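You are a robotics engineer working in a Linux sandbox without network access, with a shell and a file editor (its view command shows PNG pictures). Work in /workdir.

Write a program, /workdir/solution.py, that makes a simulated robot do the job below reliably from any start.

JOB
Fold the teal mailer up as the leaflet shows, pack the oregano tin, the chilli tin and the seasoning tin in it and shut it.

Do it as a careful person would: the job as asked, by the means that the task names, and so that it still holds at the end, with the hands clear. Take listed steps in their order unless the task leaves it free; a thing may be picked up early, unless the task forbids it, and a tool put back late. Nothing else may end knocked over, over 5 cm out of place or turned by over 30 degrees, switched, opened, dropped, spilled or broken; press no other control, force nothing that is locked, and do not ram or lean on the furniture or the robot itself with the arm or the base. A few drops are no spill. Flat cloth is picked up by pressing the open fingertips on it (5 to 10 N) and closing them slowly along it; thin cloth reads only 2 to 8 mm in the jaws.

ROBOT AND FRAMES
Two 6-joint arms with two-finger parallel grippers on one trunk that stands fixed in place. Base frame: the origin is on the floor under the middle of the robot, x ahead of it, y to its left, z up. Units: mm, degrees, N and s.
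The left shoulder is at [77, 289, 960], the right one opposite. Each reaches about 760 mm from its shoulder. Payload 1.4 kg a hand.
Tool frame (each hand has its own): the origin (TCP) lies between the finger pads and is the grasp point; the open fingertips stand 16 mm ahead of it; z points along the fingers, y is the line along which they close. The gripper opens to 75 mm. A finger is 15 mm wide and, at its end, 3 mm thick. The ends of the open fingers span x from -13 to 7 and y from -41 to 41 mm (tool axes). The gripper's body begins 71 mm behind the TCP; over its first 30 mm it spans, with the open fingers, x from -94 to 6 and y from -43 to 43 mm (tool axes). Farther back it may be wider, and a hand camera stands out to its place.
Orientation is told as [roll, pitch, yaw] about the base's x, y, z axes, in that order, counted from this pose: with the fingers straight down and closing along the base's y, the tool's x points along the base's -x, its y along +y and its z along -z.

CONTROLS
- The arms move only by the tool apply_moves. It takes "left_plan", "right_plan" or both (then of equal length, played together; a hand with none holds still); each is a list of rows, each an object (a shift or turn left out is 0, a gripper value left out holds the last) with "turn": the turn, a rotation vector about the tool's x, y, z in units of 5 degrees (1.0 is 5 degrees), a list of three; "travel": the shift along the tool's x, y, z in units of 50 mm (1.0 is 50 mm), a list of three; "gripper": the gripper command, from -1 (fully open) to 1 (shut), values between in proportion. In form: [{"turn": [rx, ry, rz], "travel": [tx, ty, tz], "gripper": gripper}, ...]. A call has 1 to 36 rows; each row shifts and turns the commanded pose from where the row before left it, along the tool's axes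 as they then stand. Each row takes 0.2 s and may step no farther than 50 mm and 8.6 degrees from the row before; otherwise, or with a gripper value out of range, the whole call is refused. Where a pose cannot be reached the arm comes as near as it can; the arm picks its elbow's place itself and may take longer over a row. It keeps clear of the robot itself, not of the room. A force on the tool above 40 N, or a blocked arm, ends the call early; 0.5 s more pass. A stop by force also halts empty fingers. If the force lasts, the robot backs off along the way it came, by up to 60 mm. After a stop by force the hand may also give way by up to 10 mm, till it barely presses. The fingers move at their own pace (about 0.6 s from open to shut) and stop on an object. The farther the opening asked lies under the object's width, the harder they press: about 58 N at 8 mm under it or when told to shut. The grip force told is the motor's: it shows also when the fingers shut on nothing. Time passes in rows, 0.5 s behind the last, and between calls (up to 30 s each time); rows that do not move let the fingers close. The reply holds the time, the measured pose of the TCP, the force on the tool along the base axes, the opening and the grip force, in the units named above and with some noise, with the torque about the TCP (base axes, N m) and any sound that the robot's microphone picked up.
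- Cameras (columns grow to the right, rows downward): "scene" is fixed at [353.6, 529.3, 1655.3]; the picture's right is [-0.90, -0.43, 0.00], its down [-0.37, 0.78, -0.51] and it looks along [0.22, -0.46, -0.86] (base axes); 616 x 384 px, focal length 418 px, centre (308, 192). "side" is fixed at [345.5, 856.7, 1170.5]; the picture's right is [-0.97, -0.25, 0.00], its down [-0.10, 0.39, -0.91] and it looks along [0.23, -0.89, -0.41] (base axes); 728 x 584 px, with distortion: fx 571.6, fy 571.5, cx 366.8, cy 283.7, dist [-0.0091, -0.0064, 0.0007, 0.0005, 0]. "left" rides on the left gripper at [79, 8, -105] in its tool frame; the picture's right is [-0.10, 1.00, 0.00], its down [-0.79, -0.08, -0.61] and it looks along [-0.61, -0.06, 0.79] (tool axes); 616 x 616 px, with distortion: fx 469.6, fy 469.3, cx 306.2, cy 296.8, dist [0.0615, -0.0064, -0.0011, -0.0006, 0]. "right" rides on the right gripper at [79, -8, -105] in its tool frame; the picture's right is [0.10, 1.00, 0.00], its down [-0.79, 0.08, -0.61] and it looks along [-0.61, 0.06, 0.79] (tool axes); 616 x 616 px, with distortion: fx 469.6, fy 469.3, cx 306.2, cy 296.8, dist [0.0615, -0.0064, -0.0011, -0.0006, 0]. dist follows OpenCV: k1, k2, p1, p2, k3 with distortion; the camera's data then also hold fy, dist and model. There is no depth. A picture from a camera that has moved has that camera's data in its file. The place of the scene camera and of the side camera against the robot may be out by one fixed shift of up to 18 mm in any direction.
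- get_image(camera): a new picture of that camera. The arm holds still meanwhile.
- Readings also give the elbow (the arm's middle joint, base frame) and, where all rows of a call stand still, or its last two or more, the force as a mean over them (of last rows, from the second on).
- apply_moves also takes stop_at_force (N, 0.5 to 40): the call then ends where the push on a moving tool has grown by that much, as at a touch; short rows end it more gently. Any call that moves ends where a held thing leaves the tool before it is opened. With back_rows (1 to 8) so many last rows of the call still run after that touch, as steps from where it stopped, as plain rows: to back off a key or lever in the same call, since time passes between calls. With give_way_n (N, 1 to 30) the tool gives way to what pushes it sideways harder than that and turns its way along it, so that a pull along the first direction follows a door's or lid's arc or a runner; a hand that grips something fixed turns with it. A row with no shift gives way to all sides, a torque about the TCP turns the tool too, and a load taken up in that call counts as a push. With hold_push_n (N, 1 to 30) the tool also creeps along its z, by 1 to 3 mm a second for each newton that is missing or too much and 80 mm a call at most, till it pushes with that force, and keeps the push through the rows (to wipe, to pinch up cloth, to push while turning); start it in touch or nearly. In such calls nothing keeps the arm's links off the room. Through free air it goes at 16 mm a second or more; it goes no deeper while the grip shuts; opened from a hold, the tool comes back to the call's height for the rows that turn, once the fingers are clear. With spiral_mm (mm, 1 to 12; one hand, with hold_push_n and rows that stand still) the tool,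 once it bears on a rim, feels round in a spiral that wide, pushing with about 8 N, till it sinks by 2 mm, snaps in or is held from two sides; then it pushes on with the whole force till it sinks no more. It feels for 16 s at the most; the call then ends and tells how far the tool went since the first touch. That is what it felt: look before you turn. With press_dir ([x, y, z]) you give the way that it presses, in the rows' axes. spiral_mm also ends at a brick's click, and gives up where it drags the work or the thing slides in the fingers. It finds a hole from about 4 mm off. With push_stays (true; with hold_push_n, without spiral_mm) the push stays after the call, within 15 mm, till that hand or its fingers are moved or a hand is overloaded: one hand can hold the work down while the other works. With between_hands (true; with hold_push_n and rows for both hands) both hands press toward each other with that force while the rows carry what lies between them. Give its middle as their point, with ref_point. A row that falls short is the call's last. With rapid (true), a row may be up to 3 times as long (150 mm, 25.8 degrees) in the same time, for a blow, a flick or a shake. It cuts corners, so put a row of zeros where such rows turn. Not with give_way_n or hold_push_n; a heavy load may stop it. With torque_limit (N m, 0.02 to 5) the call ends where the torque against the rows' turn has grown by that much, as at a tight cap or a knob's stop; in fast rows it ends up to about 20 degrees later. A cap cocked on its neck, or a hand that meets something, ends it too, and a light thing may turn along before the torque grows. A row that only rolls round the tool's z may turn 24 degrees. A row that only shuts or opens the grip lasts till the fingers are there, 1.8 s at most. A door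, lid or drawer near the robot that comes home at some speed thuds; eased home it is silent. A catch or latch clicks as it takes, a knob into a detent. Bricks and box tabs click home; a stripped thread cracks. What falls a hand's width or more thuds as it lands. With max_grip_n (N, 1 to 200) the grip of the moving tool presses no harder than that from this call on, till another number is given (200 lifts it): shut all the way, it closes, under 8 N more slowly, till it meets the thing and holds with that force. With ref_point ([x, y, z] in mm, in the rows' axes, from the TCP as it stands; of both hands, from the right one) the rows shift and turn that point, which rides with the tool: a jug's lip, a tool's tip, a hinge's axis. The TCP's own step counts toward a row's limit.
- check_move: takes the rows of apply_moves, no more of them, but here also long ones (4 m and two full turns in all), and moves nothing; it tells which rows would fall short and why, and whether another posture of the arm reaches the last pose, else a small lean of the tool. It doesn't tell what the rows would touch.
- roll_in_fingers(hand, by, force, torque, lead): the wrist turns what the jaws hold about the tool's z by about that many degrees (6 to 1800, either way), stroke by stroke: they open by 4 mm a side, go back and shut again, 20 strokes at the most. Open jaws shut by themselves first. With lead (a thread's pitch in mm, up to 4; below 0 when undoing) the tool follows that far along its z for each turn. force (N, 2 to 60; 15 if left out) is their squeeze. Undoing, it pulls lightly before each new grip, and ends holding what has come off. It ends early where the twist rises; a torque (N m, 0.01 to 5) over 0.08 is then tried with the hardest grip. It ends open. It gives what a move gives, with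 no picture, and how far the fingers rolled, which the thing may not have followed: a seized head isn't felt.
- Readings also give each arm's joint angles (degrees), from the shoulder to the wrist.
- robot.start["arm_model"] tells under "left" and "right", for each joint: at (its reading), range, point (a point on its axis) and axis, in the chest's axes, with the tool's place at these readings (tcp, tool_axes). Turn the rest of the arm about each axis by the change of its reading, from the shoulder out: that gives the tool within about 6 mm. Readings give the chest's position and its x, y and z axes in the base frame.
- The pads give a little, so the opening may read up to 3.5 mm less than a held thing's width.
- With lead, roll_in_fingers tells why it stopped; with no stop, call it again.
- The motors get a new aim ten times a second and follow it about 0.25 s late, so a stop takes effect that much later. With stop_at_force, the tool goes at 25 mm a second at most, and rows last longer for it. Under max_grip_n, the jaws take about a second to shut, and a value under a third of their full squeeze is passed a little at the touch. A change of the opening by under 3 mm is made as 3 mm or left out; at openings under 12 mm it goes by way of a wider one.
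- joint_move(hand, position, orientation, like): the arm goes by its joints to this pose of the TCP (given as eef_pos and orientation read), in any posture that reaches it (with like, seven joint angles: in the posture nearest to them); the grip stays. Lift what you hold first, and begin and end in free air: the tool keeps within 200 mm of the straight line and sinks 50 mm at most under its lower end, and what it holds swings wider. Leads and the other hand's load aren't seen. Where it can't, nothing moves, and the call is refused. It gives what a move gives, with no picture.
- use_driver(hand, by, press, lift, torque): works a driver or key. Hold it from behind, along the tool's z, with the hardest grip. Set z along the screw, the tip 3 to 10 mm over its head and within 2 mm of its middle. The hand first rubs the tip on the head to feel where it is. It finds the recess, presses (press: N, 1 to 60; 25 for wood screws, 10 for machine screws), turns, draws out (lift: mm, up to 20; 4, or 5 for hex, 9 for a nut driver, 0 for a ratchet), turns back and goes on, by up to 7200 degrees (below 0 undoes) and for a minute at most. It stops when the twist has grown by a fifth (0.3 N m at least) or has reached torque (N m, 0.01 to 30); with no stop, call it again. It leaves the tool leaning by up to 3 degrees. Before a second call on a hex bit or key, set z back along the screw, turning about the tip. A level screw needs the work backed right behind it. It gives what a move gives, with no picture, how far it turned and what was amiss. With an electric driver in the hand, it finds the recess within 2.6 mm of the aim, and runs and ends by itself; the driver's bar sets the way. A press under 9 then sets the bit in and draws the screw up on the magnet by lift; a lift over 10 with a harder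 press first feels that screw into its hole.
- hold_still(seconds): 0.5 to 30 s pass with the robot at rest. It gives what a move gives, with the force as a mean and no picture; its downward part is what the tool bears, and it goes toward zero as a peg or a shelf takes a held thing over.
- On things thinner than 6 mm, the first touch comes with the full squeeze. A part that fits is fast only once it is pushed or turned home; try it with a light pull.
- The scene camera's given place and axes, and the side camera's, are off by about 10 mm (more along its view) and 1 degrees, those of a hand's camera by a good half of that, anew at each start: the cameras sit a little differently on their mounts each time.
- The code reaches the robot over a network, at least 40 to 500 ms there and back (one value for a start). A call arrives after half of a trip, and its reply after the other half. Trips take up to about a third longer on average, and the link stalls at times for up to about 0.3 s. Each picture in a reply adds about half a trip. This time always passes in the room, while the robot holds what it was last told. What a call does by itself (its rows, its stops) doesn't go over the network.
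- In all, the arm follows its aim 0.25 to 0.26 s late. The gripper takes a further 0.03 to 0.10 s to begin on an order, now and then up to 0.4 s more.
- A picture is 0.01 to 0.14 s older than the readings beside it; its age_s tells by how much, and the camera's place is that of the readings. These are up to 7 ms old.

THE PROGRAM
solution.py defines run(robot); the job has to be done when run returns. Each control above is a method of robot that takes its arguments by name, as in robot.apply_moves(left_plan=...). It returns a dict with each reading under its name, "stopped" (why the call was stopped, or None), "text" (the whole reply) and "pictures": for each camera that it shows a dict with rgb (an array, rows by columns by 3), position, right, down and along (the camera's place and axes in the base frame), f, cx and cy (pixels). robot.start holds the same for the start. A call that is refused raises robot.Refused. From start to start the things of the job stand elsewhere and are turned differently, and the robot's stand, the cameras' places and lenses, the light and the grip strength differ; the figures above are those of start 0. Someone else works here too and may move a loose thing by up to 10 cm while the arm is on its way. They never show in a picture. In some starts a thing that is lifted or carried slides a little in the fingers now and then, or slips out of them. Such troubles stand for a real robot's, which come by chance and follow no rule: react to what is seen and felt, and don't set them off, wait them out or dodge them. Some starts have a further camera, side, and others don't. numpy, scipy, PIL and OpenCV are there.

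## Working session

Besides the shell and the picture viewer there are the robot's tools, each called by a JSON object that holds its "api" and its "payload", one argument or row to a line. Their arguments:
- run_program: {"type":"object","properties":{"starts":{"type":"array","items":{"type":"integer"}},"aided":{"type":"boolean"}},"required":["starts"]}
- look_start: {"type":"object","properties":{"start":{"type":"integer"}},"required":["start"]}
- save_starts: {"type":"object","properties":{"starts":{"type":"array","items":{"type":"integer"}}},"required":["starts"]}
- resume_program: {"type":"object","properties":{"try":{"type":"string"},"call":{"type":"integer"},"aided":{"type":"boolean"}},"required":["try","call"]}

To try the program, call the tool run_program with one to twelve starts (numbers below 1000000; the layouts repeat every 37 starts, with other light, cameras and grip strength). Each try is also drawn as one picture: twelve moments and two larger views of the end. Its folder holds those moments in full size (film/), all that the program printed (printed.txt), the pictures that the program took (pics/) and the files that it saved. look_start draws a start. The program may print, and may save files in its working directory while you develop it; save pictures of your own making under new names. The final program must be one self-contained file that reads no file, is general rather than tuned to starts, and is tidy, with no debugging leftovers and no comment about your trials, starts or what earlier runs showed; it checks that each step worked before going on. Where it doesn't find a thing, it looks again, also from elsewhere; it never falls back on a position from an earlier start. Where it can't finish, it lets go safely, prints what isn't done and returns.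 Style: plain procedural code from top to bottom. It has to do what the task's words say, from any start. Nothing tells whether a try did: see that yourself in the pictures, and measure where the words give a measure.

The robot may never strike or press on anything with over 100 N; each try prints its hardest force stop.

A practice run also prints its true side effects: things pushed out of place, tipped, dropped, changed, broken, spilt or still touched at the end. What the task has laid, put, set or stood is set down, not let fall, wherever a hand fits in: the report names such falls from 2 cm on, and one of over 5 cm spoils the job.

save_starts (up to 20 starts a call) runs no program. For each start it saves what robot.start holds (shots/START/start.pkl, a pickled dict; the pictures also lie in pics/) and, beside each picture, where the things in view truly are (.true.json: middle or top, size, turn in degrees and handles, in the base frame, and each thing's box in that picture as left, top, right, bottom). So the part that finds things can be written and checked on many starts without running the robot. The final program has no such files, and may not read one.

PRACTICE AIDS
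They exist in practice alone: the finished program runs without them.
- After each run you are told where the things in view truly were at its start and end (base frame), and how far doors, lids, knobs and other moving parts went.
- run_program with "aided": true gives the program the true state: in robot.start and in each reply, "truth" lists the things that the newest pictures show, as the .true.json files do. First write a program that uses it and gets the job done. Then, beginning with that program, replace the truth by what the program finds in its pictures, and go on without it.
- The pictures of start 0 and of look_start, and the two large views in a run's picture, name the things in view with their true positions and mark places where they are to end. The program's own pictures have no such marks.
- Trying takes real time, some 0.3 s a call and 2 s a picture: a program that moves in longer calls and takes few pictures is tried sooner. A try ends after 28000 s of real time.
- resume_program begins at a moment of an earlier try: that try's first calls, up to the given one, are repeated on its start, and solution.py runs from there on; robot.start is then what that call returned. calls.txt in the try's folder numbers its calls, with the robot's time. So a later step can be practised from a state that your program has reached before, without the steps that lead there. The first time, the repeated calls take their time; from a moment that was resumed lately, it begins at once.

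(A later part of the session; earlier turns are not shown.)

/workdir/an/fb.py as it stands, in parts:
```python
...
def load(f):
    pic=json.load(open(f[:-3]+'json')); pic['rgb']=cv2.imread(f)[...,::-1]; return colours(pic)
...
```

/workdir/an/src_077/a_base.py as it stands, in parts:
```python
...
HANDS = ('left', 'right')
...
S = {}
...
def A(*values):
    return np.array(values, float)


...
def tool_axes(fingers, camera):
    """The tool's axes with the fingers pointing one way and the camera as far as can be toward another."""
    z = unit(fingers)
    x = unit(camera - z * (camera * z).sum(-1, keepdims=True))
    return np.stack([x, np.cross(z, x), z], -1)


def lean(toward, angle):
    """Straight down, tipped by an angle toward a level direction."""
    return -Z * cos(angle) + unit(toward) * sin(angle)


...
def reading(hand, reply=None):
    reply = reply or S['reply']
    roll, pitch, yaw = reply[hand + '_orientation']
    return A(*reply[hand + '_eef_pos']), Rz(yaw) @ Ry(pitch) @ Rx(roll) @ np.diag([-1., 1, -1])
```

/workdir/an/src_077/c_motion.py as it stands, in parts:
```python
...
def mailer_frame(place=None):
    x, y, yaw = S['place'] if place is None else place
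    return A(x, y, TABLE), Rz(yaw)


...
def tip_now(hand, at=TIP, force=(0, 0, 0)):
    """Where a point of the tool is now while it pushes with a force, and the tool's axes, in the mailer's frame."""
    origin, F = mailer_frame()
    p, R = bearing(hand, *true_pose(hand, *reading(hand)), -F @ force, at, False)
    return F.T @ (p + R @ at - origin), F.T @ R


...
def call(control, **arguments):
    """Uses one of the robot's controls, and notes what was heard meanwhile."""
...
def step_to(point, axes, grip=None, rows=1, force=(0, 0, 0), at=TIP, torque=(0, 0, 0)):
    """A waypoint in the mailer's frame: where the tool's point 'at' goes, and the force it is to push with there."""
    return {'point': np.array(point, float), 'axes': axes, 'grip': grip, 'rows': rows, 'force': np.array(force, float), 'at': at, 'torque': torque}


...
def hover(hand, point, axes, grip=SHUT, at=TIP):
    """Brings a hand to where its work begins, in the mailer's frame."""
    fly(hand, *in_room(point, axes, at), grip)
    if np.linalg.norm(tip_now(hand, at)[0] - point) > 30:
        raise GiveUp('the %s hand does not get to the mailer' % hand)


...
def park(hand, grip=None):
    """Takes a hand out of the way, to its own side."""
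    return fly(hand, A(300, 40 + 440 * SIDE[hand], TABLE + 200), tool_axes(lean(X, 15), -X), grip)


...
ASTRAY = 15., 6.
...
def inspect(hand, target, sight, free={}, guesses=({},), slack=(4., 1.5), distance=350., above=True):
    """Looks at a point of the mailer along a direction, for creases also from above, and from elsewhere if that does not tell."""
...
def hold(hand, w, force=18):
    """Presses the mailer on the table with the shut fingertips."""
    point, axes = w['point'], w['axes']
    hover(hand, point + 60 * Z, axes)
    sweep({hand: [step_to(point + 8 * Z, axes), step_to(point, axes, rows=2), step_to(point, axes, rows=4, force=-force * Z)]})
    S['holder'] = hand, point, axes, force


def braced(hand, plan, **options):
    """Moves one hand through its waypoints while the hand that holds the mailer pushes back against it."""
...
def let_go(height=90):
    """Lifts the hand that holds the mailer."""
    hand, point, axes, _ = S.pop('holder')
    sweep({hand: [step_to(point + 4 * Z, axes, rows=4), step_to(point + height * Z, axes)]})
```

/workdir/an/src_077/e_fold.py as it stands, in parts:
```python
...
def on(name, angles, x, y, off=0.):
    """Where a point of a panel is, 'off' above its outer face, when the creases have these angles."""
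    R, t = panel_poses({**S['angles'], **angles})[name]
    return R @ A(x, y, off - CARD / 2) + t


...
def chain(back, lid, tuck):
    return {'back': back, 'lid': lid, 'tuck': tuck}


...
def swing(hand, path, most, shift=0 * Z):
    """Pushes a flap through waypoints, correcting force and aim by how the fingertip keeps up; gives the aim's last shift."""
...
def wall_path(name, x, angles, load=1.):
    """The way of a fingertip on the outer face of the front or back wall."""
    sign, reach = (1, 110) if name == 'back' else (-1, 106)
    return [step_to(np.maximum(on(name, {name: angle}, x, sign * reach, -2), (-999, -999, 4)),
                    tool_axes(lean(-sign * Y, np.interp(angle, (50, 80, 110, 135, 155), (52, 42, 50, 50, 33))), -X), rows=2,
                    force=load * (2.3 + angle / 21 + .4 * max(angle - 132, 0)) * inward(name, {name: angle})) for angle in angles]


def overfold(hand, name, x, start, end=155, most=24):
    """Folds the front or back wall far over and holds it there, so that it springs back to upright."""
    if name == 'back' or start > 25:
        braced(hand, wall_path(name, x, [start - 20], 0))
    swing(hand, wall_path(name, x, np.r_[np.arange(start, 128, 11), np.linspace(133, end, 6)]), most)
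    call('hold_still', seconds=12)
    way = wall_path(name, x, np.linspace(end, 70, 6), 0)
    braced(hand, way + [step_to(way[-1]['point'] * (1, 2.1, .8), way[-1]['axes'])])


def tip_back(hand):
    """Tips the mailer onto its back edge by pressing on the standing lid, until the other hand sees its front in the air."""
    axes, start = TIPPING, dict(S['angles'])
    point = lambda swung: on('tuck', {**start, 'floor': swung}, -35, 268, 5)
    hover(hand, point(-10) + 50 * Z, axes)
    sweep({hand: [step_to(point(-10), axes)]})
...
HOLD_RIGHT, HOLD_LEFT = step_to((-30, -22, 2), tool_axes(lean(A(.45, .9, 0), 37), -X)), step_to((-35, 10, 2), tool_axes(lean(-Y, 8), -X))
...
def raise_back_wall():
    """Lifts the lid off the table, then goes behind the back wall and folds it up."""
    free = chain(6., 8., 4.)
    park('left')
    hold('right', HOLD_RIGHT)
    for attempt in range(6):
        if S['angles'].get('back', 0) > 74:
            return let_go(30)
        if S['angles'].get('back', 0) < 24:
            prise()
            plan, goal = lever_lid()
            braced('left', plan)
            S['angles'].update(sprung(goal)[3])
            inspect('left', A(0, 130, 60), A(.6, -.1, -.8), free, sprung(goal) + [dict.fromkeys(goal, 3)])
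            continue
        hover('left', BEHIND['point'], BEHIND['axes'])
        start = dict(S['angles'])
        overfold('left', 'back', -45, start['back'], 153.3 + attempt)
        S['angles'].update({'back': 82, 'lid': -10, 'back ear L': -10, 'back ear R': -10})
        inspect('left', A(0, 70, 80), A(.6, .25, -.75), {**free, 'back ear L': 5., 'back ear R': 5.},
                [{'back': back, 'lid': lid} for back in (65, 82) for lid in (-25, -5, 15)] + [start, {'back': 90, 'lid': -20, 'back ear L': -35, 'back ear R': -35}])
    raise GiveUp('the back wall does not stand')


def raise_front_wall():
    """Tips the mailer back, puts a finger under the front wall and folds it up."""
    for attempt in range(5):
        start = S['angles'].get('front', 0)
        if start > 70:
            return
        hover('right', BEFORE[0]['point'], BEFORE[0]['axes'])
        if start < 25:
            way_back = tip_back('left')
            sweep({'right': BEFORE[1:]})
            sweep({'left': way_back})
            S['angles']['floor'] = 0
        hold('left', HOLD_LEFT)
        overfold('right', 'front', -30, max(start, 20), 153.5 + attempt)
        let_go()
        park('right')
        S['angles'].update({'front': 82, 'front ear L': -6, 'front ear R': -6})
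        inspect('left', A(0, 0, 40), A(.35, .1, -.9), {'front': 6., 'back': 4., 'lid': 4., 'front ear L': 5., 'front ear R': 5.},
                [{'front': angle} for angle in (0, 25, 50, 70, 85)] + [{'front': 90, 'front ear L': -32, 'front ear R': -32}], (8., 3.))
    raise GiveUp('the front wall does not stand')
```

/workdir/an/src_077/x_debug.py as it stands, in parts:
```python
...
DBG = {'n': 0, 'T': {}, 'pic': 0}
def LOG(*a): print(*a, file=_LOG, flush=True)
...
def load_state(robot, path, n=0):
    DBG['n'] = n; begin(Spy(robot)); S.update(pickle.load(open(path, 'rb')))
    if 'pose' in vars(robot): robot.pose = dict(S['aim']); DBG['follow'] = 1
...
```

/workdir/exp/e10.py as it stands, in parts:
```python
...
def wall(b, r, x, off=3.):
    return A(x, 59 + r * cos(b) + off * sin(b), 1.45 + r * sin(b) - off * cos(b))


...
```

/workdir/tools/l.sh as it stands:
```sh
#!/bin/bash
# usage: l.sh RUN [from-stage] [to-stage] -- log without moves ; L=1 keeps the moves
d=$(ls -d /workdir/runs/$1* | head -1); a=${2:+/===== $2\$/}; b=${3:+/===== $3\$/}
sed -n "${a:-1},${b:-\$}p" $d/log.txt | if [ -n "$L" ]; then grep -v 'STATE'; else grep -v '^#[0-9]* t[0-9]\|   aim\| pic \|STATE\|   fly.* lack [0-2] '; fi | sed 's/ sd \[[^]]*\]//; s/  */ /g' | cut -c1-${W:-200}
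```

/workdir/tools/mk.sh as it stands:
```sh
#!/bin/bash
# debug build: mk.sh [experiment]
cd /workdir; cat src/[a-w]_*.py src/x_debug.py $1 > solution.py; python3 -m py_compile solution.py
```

View /workdir/runs/081_start192/film.png

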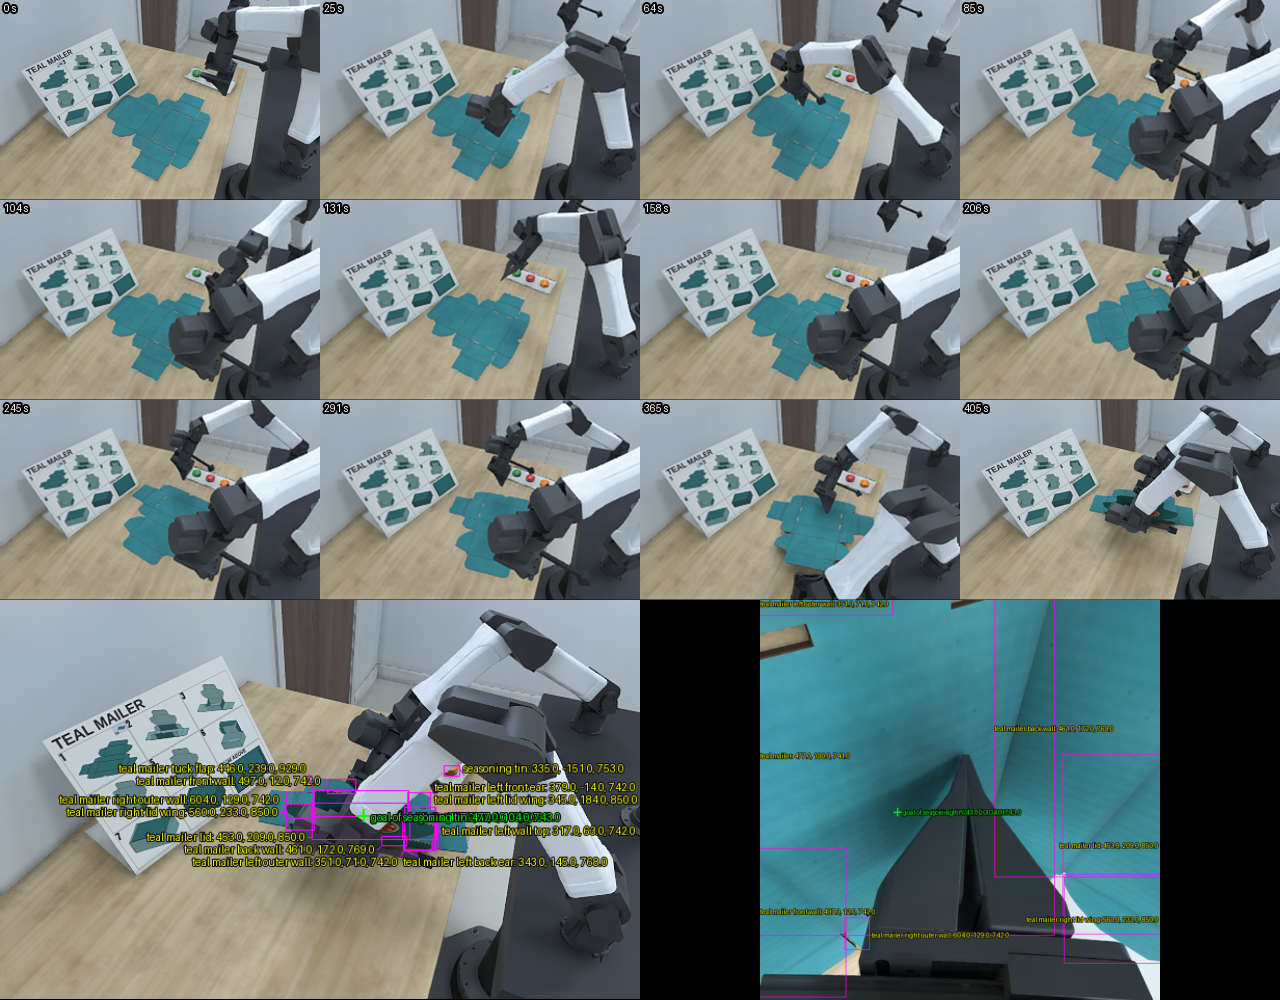

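```bash
cd /workdir && grep -n "swing(hand\|swing('\| hold(\|let_go(\|ASTRAY" src/[a-w]_*.py | cut -c1-190; sed -n '/^def hover(/,/^def /p' src/c_motion.py; sed -n '/^def match_place(/,/^def /p;/^def match_outline(/,/^def /p' src/b_vision.py src/c_motion.py; sed -n '/^def withdraw(/,/^def /p' src/*.py; cat exp/spoil.py; ls -t exp | head -3
```

```text
src/c_motion.py:203:ASTRAY = 15., 6.
src/c_motion.py:352:    if (slack == ASTRAY or not fit['fine']) and 'holder' not in S:
src/c_motion.py:353:        fit = max(fit, *(best_fit(views, match_place(views, S['place'], guess), [guess], free, ASTRAY) for guess in guesses), key=lambda f: f['score'])
src/c_motion.py:404:def hold(hand, w, force=18):
src/c_motion.py:430:def let_go(height=90):
src/d_place.py:184:    inspect(hand, A(0, 50, 0), Rz(-S['place'][2]) @ A(.25, 0, -1), slack=ASTRAY, distance=400.)
src/e_fold.py:84:def swing(hand, path, most, shift=0 * Z):
src/e_fold.py:110:    swing(hand, wall_path(name, x, np.r_[np.arange(start, 128, 11), np.linspace(133, end, 6)]), most)
src/e_fold.py:155:    hold('right', HOLD_RIGHT)
src/e_fold.py:158:            return let_go(30)
src/e_fold.py:187:        hold('left', HOLD_LEFT)
src/e_fold.py:189:        let_go()
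src/f_sides.py:179:    swing(hand, path, 6)
src/f_sides.py:211:    swing(hand, path, 6)
src/f_sides.py:260:    swing(hand, path, 7)
src/h_lid.py:28:    swing(hand, path, 10)
src/h_lid.py:141:    inspect('right', A(0, -10, 80), A(-.72, .36, -.6), {'lid': 8., 'tuck': 7.}, [{**lid_at(slope), 'tuck': tuck} for slope, tuck in stages], ASTRAY, 395., above)
src/h_lid.py:154:        hold('right', step_to((92, -35, 64), tool_axes(lean(Y - X, 50), -X - Y)), 8)
src/h_lid.py:156:    shift = swing('left', closing_path([(top + 4, 115, 0)]), 3.5, swing('left', path, 10))
src/h_lid.py:158:        let_go(40)
src/h_lid.py:171:    swing('left', path[1:] + [w], 3.5, shift)
src/i_job.py:36:        drop_wall() if 'rest' in S else let_go()
src/i_job.py:43:    inspect('left', A(0, 20, 50), Rz(-S['place'][2]) @ A(.3, -.1, -1), dict.fromkeys(list(PANELS)[1:], 6.), slack=ASTRAY, distance=400.)
def hover(hand, point, axes, grip=SHUT, at=TIP):
    """Brings a hand to where its work begins, in the mailer's frame."""
    fly(hand, *in_room(point, axes, at), grip)
    if np.linalg.norm(tip_now(hand, at)[0] - point) > 30:
        raise GiveUp('the %s hand does not get to the mailer' % hand)


def arm_balls(hand, p, R, width):
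def match_outline(views, place, guess, free):
    """Bends the free creases step by step till the mailer's outline best covers the teal."""
    best = guess
    for step in (1, 1, 1, .5, .5):
        for name, size in free.items():
            best = min(({**best, name: best.get(name, 0) + way * step * size} for way in (0, -1, 1)),
                       key=lambda angles: mismatch(views, place, angles) + 6 * strain(angles, guess, free))
    return best


def top_view(pic, eye, axes, layer, centre, half, cell, height, fill=0.):
def match_place(views, place, angles):
    """The place within a hand's width or two of this one at which the mailer's outline best covers the teal."""
    grid = lambda *counts: np.stack(np.meshgrid(*[np.arange(-n, n + 1) for n in counts]), -1).reshape(-1, 3)
    places = place + grid(3, 3, 2) * (44, 44, 20)
    for step in ((22, 22, 10), (11, 11, 5), (6, 6, 2.5), (3, 3, 1.2), (0, 0, 0)):
        best = sorted(np.unique(places, axis=0), key=lambda place: mismatch(views, place, angles))[:2]
        places = np.concatenate([place + grid(1, 1, 1) * step for place in best])
    return best[0]


# name: (hue, its spread, saturation)
TINS = {'oregano tin': (125, 36, .4), 'chilli tin': (356, 19, .4), 'seasoning tin': (27, 17, .75)}


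def match_tin(view, name, centre, reach):
def withdraw():
    """Puts back a tin that is held, lets go of the mailer and takes both hands out of the way."""
    if holds_tin():
        p, R = S['taken']
        fly('right', p + 30 * Z, R)
        move({'right': [(p, R, None, 6), (p, R, opening(64), 5), (p + 40 * Z, R, None)]})
    if 'holder' in S:
        park(OTHER[S['holder'][0]], opening(30))
        drop_wall() if 'rest' in S else let_go()
    for hand in sorted(HANDS, key=lambda hand: -reading(hand)[0][2]):
        park(hand, opening(30))


def find_mailer():
DBG['spoil'] = 2
t1.py
s2.py
spoil.py
```

```bash
cd /workdir && L=1 W=190 tools/l.sh 076_start157 sideR sideL | tail -24; for s in 189 190; do echo; awk '$4=="get_image"{printf "| "; next}{printf "%s:%.1f ", $1, $2-t} {t=$2}' runs/079_start$s/calls.txt | tr '|' '\n' | awk 'NF>20' | cut -c1-420; done
```

```text
#273 t667 L[-63.3 -58.5 38.6] F[ 1. -1. 9.] w2.5 g60 R[ 78.2 -21.4 41.9] F[ 3. -1. 3.] w41.7 g0 | 
 aim [ 61.5 -22. 36.6] f 3.5 lag 6.0 [ 5. -0.9 -7.4]
#274 t668 L[-62.7 -58.4 38.5] F[ 0. -2. 14.] w2.5 g60 R[ 82.5 -21.3 36.1] F[ 4. -2. 3.] w32.8 g1 | 
 aim [ 70.2 -22. 28.9] f 3.6 lag 6.5 [ 5.8 -1.4 -8.3]
#275 t669 L[-62.6 -58.6 38.6] F[-0. -0. 12.] w2.5 g60 R[ 88.2 -21.6 30.8] F[ 8. -2. 4.] w21.0 g2 | 
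 aim [ 79.7 -22. 24. ] f 3.5 lag 4.9 [ 4.8 -1.4 -7.3]
#276 t671 L[-63.1 -58.4 38.5] F[ 0. -1. 13.] w2.5 g60 R[ 83.1 -20.2 6. ] F[ 7. -4. 2.] w38.2 g0 | 
#277 t673 L[-61.9 -57.7 39.8] F[-1. -0. -0.] w2.5 g60 R[ 88.7 -19.2 6.9] F[ 1. -1. -0.] w20.6 g7 | stopped in row 4 (right hand): the held thing left the tool; the commanded pose is now the 
#278 t674 L[-63. -57.7 39.7] F[-0. -0. -0.] w2.5 g60 R[ 93.7 -18.4 7.1] F[ 0. -0. -1.] w11.1 g4 | stopped in row 3 (right hand): the held thing left the tool; the commanded pose is now the m
#279 t676 L[-63.4 -58.4 38.4] F[-1. -5. 15.] w2.5 g59 R[ 93.4 -19.9 7.5] F[-8. 5. -0.] w8.4 g46 | 
#280 t678 R[ 95.1 -21.3 24.8] F[-3. 3. -2.] w17.4 g0 | 
#281 t681 L[-63.2 -58.3 38.5] F[-1. -1. 14.] w2.5 g60 R[ 93.3 -21.3 26.8] F[-1. 1. -0.] w11.3 g5 | 
#282 t684 L[-63.2 -58.2 38.4] F[-1. -1. 16.] w2.5 g60 R[ 93.9 -21.9 14.4] F[ 1. 0. 14.] w11.7 g8 | 
#283 t686 L[-63.2 -58.2 38.5] F[-0. -1. 14.] w2.5 g60 R[ 92.8 -21.6 16. ] F[ 2. -1. 0.] w11.2 g5 | 
#284 t688 R[ 95.2 -22.8 24.4] F[ 2. -1. -1.] w17.1 g0 | 
#285 t692 L[-63.1 -58.2 38.5] F[-0. -1. 13.] w2.5 g60 R[ 94.2 -22.4 25.4] F[ 1. -1. -0.] w9.1 g10 | 
#286 t694 L[-61.9 -57.7 40. ] F[-0. -1. -2.] w2.5 g60 R[ 94.3 -23.4 2.3] F[-4. 2. -0.] w9.3 g6 | heard: click, click stopped in row 10 (right hand): the force on the tool passed its limit at
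#287 t696 L[-62.7 -58.2 38.4] F[-1. -0. 16.] w2.5 g60 R[ 95.1 -23.5 2.5] F[-1. 1. -2.] w9.3 g5 | 
#288 t698 R[ 95.6 -23.8 3. ] F[ 1. -0. 0.] w34.3 g0 | 
#289 t699 L[-62.7 -58.2 38.4] F[-2. 1. 14.] w2.5 g60 R[ 98.6 -25.1 77.9] F[-0. 0. -1.] w34.3 g0 | 
#290 t701 R[ 93.4 -12.8 90.1] F[ 3. -3. -1.] w0.0 g42 | 
#291 t705 L[-62.7 -58.1 38.4] F[-1. 1. 17.] w2.5 g60 R[ 95. -14. 82.3] F[ 1. -0. -1.] w0.0 g42 | 
OK sideR #291 600s wait 912 cpu 65
===== sideL

 152:2.5 153:4.0 154:2.8 155:2.4 156:1.0 157:1.0 158:1.0 159:1.0 160:1.0 161:1.0 162:1.0 163:1.0 164:1.0 165:1.1 166:0.9 167:1.0 168:1.0 169:1.0 170:1.1 171:1.0 172:12.6 173:4.2 174:2.2 175:4.0 176:3.2 
 266:4.7 267:3.2 268:1.6 269:1.0 270:1.0 271:1.1 272:1.0 273:1.1 274:1.0 275:1.0 276:1.0 277:1.0 278:1.0 279:1.0 280:1.0 281:1.0 282:2.2 283:1.9 284:2.0 285:1.5 286:2.4 287:3.2 288:2.4 289:1.8 290:1.4 291:1.4 292:1.5 293:4.6 294:3.5 295:4.0 296:2.2 297:1.8 298:4.9 299:4.4 300:2.0 301:1.0 302:1.0 303:1.1 304:1.0 305:1.0 306:1.0 307:1.1 308:1.0 309:1.3 310:1.0 311:5.6 312:3.8 313:2.6 
 366:5.2 367:5.2 368:1.6 369:1.1 370:1.0 371:1.0 372:1.0 373:1.0 374:1.0 375:1.0 376:1.0 377:1.0 378:1.1 379:1.0 380:1.0 381:1.0 382:2.2 383:1.6 384:1.4 385:1.4 386:2.2 387:3.2 388:1.6 389:1.2 390:1.4 391:4.6 392:5.3 393:2.2 394:5.6 395:2.3 396:3.8 
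 605:6.4 606:1.2 607:1.2 608:1.2 609:1.8 610:1.2 611:1.2 612:1.2 613:1.2 614:1.1 615:0.9 616:1.0 617:1.0 618:1.0 619:1.0 620:1.0 621:1.1 622:1.1 623:1.0 624:1.0 625:1.0 626:12.6 627:2.6 628:4.6 629:3.8 

 136:2.5 137:4.0 138:2.9 139:2.4 140:1.1 141:1.0 142:1.0 143:1.0 144:1.1 145:1.0 146:1.0 147:1.1 148:1.1 149:1.1 150:1.0 151:1.1 152:1.0 153:1.0 154:1.1 155:1.0 156:12.6 157:4.2 158:2.3 159:5.8 160:3.4 
 270:4.9 271:3.4 272:1.7 273:1.0 274:1.0 275:1.0 276:1.6 277:1.0 278:1.5 279:1.3 280:1.0 281:1.1 282:1.1 283:1.2 284:1.0 285:1.0 286:2.3 287:1.4 288:1.7 289:1.5 290:2.4 291:3.0 292:2.8 293:1.9 294:1.4 295:1.4 296:1.5 297:4.6 298:6.2 299:2.2 300:5.7 301:2.2 302:4.8 
 370:5.1 371:5.3 372:1.6 373:1.0 374:1.3 375:1.0 376:1.0 377:1.0 378:1.1 379:1.0 380:1.0 381:1.1 382:1.0 383:1.5 384:1.0 385:1.1 386:2.2 387:1.4 388:1.6 389:1.5 390:2.5 391:3.4 392:2.8 393:1.9 394:1.6 395:1.2 396:1.6 397:4.7 398:4.8 399:2.2 400:5.7 401:2.2 402:3.9 
 607:6.0 608:1.2 609:1.7 610:1.3 611:1.7 612:1.3 613:1.3 614:1.2 615:1.2 616:1.0 617:1.1 618:1.0 619:1.0 620:1.1 621:1.0 622:1.0 623:1.0 624:1.0 625:1.1 626:1.0 627:1.0 628:12.6 629:2.7 630:4.6 631:3.4 
```

```bash
cd /workdir && python3 - <<'E'
def sub(path, old, new):
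    s=open(path).read(); assert s.count(old)==1,(path,old,s.count(old)); open(path,'w').write(s.replace(old,new))
sub('src/e_fold.py','''    """The way of a fingertip on the outer face of the front or back wall."""
    sign, reach = (1, 110) if name == 'back' else (-1, 106)
    return [step_to(np.maximum(on(name, {name: angle}, x, sign * reach, -2), (-999, -999, 4)),
                    tool_axes(lean(-sign * Y, np.interp(angle, (50, 80, 110, 135, 155), (52, 42, 50, 50, 33))), -X), rows=2,
''','''    """The way of a fingertip on the outer face of the front or back wall; it is slow where the lid comes to lie on the other arm."""
    sign, reach = (1, 110) if name == 'back' else (-1, 106)
    return [step_to(np.maximum(on(name, {name: angle}, x, sign * reach, -2), (-999, -999, 4)),
                    tool_axes(lean(-sign * Y, np.interp(angle, (50, 80, 110, 135, 155), (52, 42, 50, 50, 33))), -X),
                    rows=6 if name == 'back' and 100 < angle < 135 else 2,
''')
sub('src/e_fold.py','''    """Folds the front or back wall far over and holds it there, so that it springs back to upright."""
    if name == 'back' or start > 25:
        braced(hand, wall_path(name, x, [start - 20], 0))
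    swing(hand, wall_path(name, x, np.r_[np.arange(start, 128, 11), np.linspace(133, end, 6)]), most)
    call('hold_still', seconds=12)
    way = wall_path(name, x, np.linspace(end, 70, 6), 0)
    braced(hand, way + [step_to(way[-1]['point'] * (1, 2.1, .8), way[-1]['axes'])])
''','''    """Folds the front or back wall far over and holds it there, so that it springs back to upright.

    A stop lifts the hand that holds the mailer and ends the fold; tells whether there was none.
    """
    if name == 'back' or start > 25:
        braced(hand, wall_path(name, x, [start - 20], 0))
    path = wall_path(name, x, np.r_[np.arange(start, 128, 11), np.linspace(133, end, 6)])
    swing(hand, (w for w in path if not S['reply']['stopped']), most)
    held = not S['reply']['stopped']
    if held:
        call('hold_still', seconds=12)
    way = wall_path(name, x, np.linspace(end, 70, 6) if held else [70], 0)
    return braced(hand, way + [step_to(way[-1]['point'] * (1, 2.1, .8), way[-1]['axes'])]) and held
''')
sub('src/e_fold.py','''        overfold('left', 'back', -45, start['back'], 153.3 + attempt)
        S['angles'].update({'back': 82, 'lid': -10, 'back ear L': -10, 'back ear R': -10})
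        inspect('left', A(0, 70, 80), A(.6, .25, -.75), {**free, 'back ear L': 5., 'back ear R': 5.},
                [{'back': back, 'lid': lid} for back in (65, 82) for lid in (-25, -5, 15)] + [start, {'back': 90, 'lid': -20, 'back ear L': -35, 'back ear R': -35}])
''','''        held = overfold('left', 'back', -45, start['back'], 153.3 + attempt)
        S['angles'].update({'back': 82, 'lid': -10, **ears(-10)})
        guesses = [{'back': back, 'lid': lid} for back in (65, 82) for lid in (-25, -5, 15)] + [{'back': 90, 'lid': -20, **ears(-35)}]
        inspect('left', *view, {**free, **ears(5.)}, guesses + [start, {**start, 'back': 52}], (4., 1.5) if held else ASTRAY)
        if S['angles']['back'] <= 74 and np.linalg.norm(S['holder'][1] - HOLD_RIGHT['point']) > 10:
            hold('right', HOLD_RIGHT)
            inspect('left', *view, free, slack=(8., 3.))
''')
sub('src/e_fold.py','''        start = dict(S['angles'])
        held''','''        start = {**ears(0), **S['angles']}
        held''')
sub('src/e_fold.py','''    free = chain(6., 8., 4.)
    park('left')
''','''    free, view = chain(6., 8., 4.), (A(0, 70, 80), A(.6, .25, -.75))
    ears = lambda angle: {'back ear L': angle, 'back ear R': angle}
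    park('left')
''')
sub('src/e_fold.py','''        overfold('right', 'front', -30, max(start, 20), 153.5 + attempt)
''','''        held = overfold('right', 'front', -30, max(start, 20), 153.5 + attempt)
''')
sub('src/e_fold.py',''''front ear R': -32}], (8., 3.))''',''''front ear R': -32}],
                (8., 3.) if held else ASTRAY)''')
sub('src/c_motion.py','''    if (slack == ASTRAY or not fit['fine']) and 'holder' not in S:''','''    if slack == ASTRAY or not (fit['fine'] or 'holder' in S):''')
sub('src/c_motion.py','''    """Presses the mailer on the table with the shut fingertips."""
    point, axes = w['point'], w['axes']
    hover(hand, point + 60 * Z, axes)
''','''    """Presses the mailer on the table with the shut fingertips; if they press elsewhere, they stay so low that it cannot topple."""
    point, axes = w['point'], w['axes']
    if 'holder' in S:
        let_go(8)
    else:
        hover(hand, point + 60 * Z, axes)
''')
E
sed -n 125,200p src/h_lid.py; sed -n '/^def call(/,/^def /p' src/c_motion.py | head -3; grep -n "^def mailer_frame" -A6 src/*.py; python3 - <<'E'
import pickle
s=pickle.load(open('/workdir/runs/080_start192/state_layout.pkl','rb')); print(s['place'], s.keys(), s['idle'])
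E
```

```text
def pressing_path(slope, rake, width, spot):
    """The way of the rear finger, at a spot of the lid, while the front finger swings clear and the lid is pressed home."""
    stages = [(slope, angle, width, 3) for angle in np.linspace(rake, 8, 5)[1:]] + [(slope, 8, wide, 3) for wide in np.linspace(width, 68, 4)[1:]]
    stages += [(angle, 8, 68, force) for angle, force in zip(np.linspace(slope, 92, 6)[1:], (4, 6, 8, 10, 13))]
    return [step_to(on('lid', lid_at(angle), *spot), astride(rake), opening(width), 2, -force * Z, fingertip(astride(rake), width - 2, Y) + 5 * X)
            for angle, rake, width, force in stages]


def lid_slope():
    return S['angles']['back'] + S['angles']['lid'] - 90


def see_lid(stages, above):
    """Reads the lid's slope and the tuck flap's angle from the right, where the hand is out of the left arm's way."""
    inspect('right', A(0, -10, 80), A(-.72, .36, -.6), {'lid': 8., 'tuck': 7.}, [{**lid_at(slope), 'tuck': tuck} for slope, tuck in stages], ASTRAY, 395., above)
    park('right')


def fork_lid(top):
    """Bends the tuck flap in and takes it and the lid, at a slope, between the fingers; gives the aim's last shift.

    With the lid steep the table takes the push; with the lid half down the right hand has to press on a side wall meanwhile.
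    """
    slope, tuck = lid_slope(), S['angles']['tuck']
    path = closing_path([(slope + (top - slope) * share, tuck + (112 - tuck) * bent, gap) for share, bent, gap in
                         ((0, .02, 30), (.25, .08, 30), (.5, .16, 30), (.75, .27, 28), (.9, .42, 24), (1, .58, 20), (1, .74, 15), (1, .88, 10), (1, 1, 7), (1, 1, 7))])
    if top > 24:
        hold('right', step_to((92, -35, 64), tool_axes(lean(Y - X, 50), -X - Y)), 8)
    hover('left', path[0]['point'] + 25 * Z, path[0]['axes'], path[0]['grip'], path[0]['at'])
    shift = swing('left', closing_path([(top + 4, 115, 0)]), 3.5, swing('left', path, 10))
    if top > 24:
        let_go(40)
    S['angles'].update(**lid_at(top), tuck=115)
    return shift


def tuck_in():
    """Brings the lid down till the tuck flap is inside the box; gives the way on from there, or the way to let go if it is not."""
    top, place = max(lid_slope() + 2, 20), S['place']
    shift, path = fork_lid(top), closing_path(np.linspace((top + 4, 115, 0), (70, 118, 0), 8))
    see_lid([(top + more, tuck) for more in (-8, 8, 0) for tuck in (62, 115)], False)
    if S['angles']['tuck'] < 77 or apart(S['place'], place) > 30:
        return [{**path[0], 'grip': OPEN}]
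    S['place'], w = place, path[-1]
    swing('left', path[1:] + [w], 3.5, shift)
    if tip_now('left', w['at'])[0][2] > w['point'][2] + 14:
        return [{**w, 'grip': OPEN}]
    S['angles'].update(**lid_at(69), tuck=112)
    width, (turned, shift) = 37.5 * (1 - w['grip']), panel_poses(S['angles'])['lid']
    spot = (tip_now('left', fingertip(w['axes'], width - 2, Y) + 5 * X, w['force'])[0] - shift) @ turned
    return pressing_path(69, turn_of(w['axes'] @ astride(0).T)[0], width, (*spot[:2], -.5))


def shut_lid():
    """Brings the lid down with its wings and tuck flap inside the walls, and presses it home."""
    start = closing_path([(lid_slope(), S['angles']['tuck'], 30)])[0]
    way_down = closing_path([(15, 70, 28), (20, 112, 7), (50, 117, 0), (70, 118, 0)]) + pressing_path(69, 39, 40, (15, 200))
    leave_for('left', [{**start, 'point': start['point'] + 25 * Z}] + way_down)
    park('right')
    for _ in range(3):
        look_lid('left', {'tuck': 5., 'wing L': 3., 'wing R': 3.})
        if lid_slope() < 66:
            path = tuck_in()
            save_state('n'); path = SPOIL(path)
        else:
            path = pressing_path(lid_slope(), 8, 68, (15, 200, -.5))[6:]
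            hover('left', path[0]['point'] + 25 * Z, path[0]['axes'], path[0]['grip'], path[0]['at'])
        for w in path:
            sweep({'left': [w]})
        if len(path) > 1:
            call('hold_still', seconds=12)
        sweep({'left': [{**path[-1], 'force': np.zeros(3), 'point': path[-1]['point'] + height * Z, 'rows': 5} for height in (6, 100)]})
        park('left')
        see_lid(((15, 60), (30, 65), (45, 68), (72, 100), (82, 94), (90, 90)), True)
def call(control, **arguments):
    """Uses one of the robot's controls, and notes what was heard meanwhile."""
    reply = getattr(S['robot'], control)(**arguments)
src/c_motion.py:14:def mailer_frame(place=None):
src/c_motion.py-15-    x, y, yaw = S['place'] if place is None else place
src/c_motion.py-16-    return A(x, y, TABLE), Rz(yaw)
src/c_motion.py-17-
src/c_motion.py-18-
src/c_motion.py-19-def in_room(point, axes, at=TIP, place=None):
src/c_motion.py-20-    """The TCP pose that puts the tool's point 'at' on a point of the mailer's frame."""
[505.30978986 139.09063655  -2.899478  ] dict_keys(['heard', 'idle', 'angles', 'tins', 'pictures', 'slips', 'error', 'aim', 'mount', 'place', 'room', 'edge']) {'left'}
```

```bash
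cd /workdir && cat > exp/b1.py <<'E'
def once(name):
    real = globals()[name]
    def stub(*a, **k): globals()[name] = real; return True
    globals()[name] = stub
def RESUME(robot):
    DBG['t'] = __import__('time').time()
    load_state(robot, '/workdir/runs/080_start192/state_layout.pkl', 146)
    S['place'] = A(468, 139, 13); S['angles'] = chain(37, 8, 1); S['idle'] = set()
    S['aim'] = {h: reading(h) for h in HANDS}
    S['place'][:2] += (mailer_frame()[1] @ (tip_now('left')[0] - (-45, 41, 49)))[:2]
    LOG(S['place'], tip_now('left')[0], tip_now('right')[0], S['reply']['stopped'])
    S['holder'] = 'right', HOLD_RIGHT['point'], HOLD_RIGHT['axes'], 18
    for name in ('park', 'hold', 'hover', 'braced'): once(name)
    return 2
STEPS = STEPS[:4]
E
tools/mk.sh exp/b1.py
```

```text
(no output)
```

{"api": "resume_program", "payload": {
  "try": "079_start192",
  "call": 146,
  "aided": true
}}

```text
start 192: the program ran to its end; ended at 570 s after 67 calls; force stops 0; side effects: none; picture: runs/082_start192/film.png
truly, at the start (base frame, mm): teal mailer middle [470.0, 219.0, 741.0], turned -95.0 degrees; oregano tin middle [489.0, -176.0, 753.0], turned 88.0 degrees; teal mailer inside top [474.0, 218.0, 743.0], turned -95.0 degrees; chilli tin middle [412.0, -164.0, 753.0], turned 71.0 degrees; seasoning tin middle [335.0, -151.0, 753.0], turned 85.0 degrees; teal mailer right front ear middle [370.0, 106.0, 741.0], turned to -0.0 degrees (shut 90.0, open 0.0); teal mailer front wall middle [380.0, 227.0, 741.0], turned to 0.0 degrees (shut 90.0, open 0.0); teal mailer right outer wall middle [458.0, 89.0, 741.0], turned to -0.0 degrees (shut 90.0, open 0.0); teal mailer right wall top middle [455.0, 54.0, 741.0], turned to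 0.0 degrees (shut 90.0, open 0.0); teal mailer right inner wall middle [452.0, 20.0, 741.0], turned to 0.0 degrees (shut 90.0, open 0.0); teal mailer right back ear middle [548.0, 90.0, 741.0], turned to 0.0 degrees (shut 90.0, open 0.0); teal mailer left front ear middle [392.0, 347.0, 741.0], turned to -0.0 degrees (shut 90.0, open 0.0); teal mailer back wall middle [560.0, 210.0, 741.0], turned to -0.0 degrees (shut 90.0, open 0.0); teal mailer left outer wall middle [481.0, 348.0, 741.0], turned to -0.0 degrees (shut 90.0, open 0.0); narrow packing tray middle [412.0, -164.0, 745.0], turned 81.0 degrees; teal mailer left wall top middle [484.0, 383.0, 741.0], turned to 0.0 degrees (shut 90.0, open 0.0)
truly, at the end (base frame, mm): teal mailer middle [477.0, 89.0, 741.0], turned 15.0 degrees; oregano tin middle [488.0, -180.0, 753.0], turned 87.0 degrees; teal mailer inside top [476.0, 93.0, 743.0], turned 15.0 degrees; chilli tin middle [411.0, -167.0, 753.0], turned 70.0 degrees; seasoning tin middle [334.0, -154.0, 753.0], turned 84.0 degrees; teal mailer tuck flap middle [437.0, 242.0, 920.0], turned to -1.4 degrees (shut 90.0, open 0.0); teal mailer lid middle [449.0, 196.0, 849.0], turned to -14.0 degrees (shut 90.0, open 0.0); teal mailer left lid wing middle [342.0, 169.0, 850.0], turned to 0.0 degrees (shut 90.0, open 0.0); teal mailer right lid wing middle [556.0, 224.0, 850.0], turned to 0.0 degrees (shut 90.0, open 0.0); teal mailer back wall middle [459.0, 156.0, 771.0], turned to 71.1 degrees (shut 90.0, open 0.0); teal mailer front wall middle [492.0, 30.0, 773.0], turned to 87.1 degrees (shut 90.0, open 0.0); teal mailer left back ear middle [341.0, 129.0, 769.0], turned to -9.8 degrees (shut 90.0, open 0.0); teal mailer right back ear middle [575.0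, 190.0, 769.0], turned to -9.8 degrees (shut 90.0, open 0.0); teal mailer left front ear middle [377.0, -5.0, 771.0], turned to -12.6 degrees (shut 90.0, open 0.0); teal mailer left outer wall middle [351.0, 56.0, 742.0], turned to 0.1 degrees (shut 90.0, open 0.0); teal mailer right front ear middle [610.0, 55.0, 771.0], turned to -12.6 degrees (shut 90.0, open 0.0)
truly, parts that move: teal mailer right front ear turns from 90 (shut) to 0 (open) degrees: -0 at the start, -26 to -0 on the way, -12.6 at the end; teal mailer front wall turns from 90 (shut) to 0 (open) degrees: 0 at the start, 0 to 145.7 on the way, 87.1 at the end; teal mailer right outer wall turns from 90 (shut) to 0 (open) degrees: -0 at the start, -0 to -0 on the way, 0 at the end; teal mailer right wall top turns from 90 (shut) to 0 (open) degrees: 0 at the start, 0 to 0 on the way, 0 at the end; teal mailer right inner wall turns from 90 (shut) to 0 (open) degrees: 0 at the start, 0 to 0 on the way, 0 at the end; teal mailer right back ear turns from 90 (shut) to 0 (open) degrees: 0 at the start, -25.1 to 0 on the way, -9.8 at the end; teal mailer left front ear turns from 90 (shut) to 0 (open) degrees: -0 at the start, -26 to -0 on the way, -12.6 at the end; teal mailer back wall turns from 90 (shut) to 0 (open) degrees: -0 at the start, -0 to 145.4 on the way, 71.1 at the end
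The mailer is folded, packed and shut.
M[477  89 741] y15 t0 back=71 beL=-10 beR=-10 feL=-13 feR=-13 front=87 lid=-14
```

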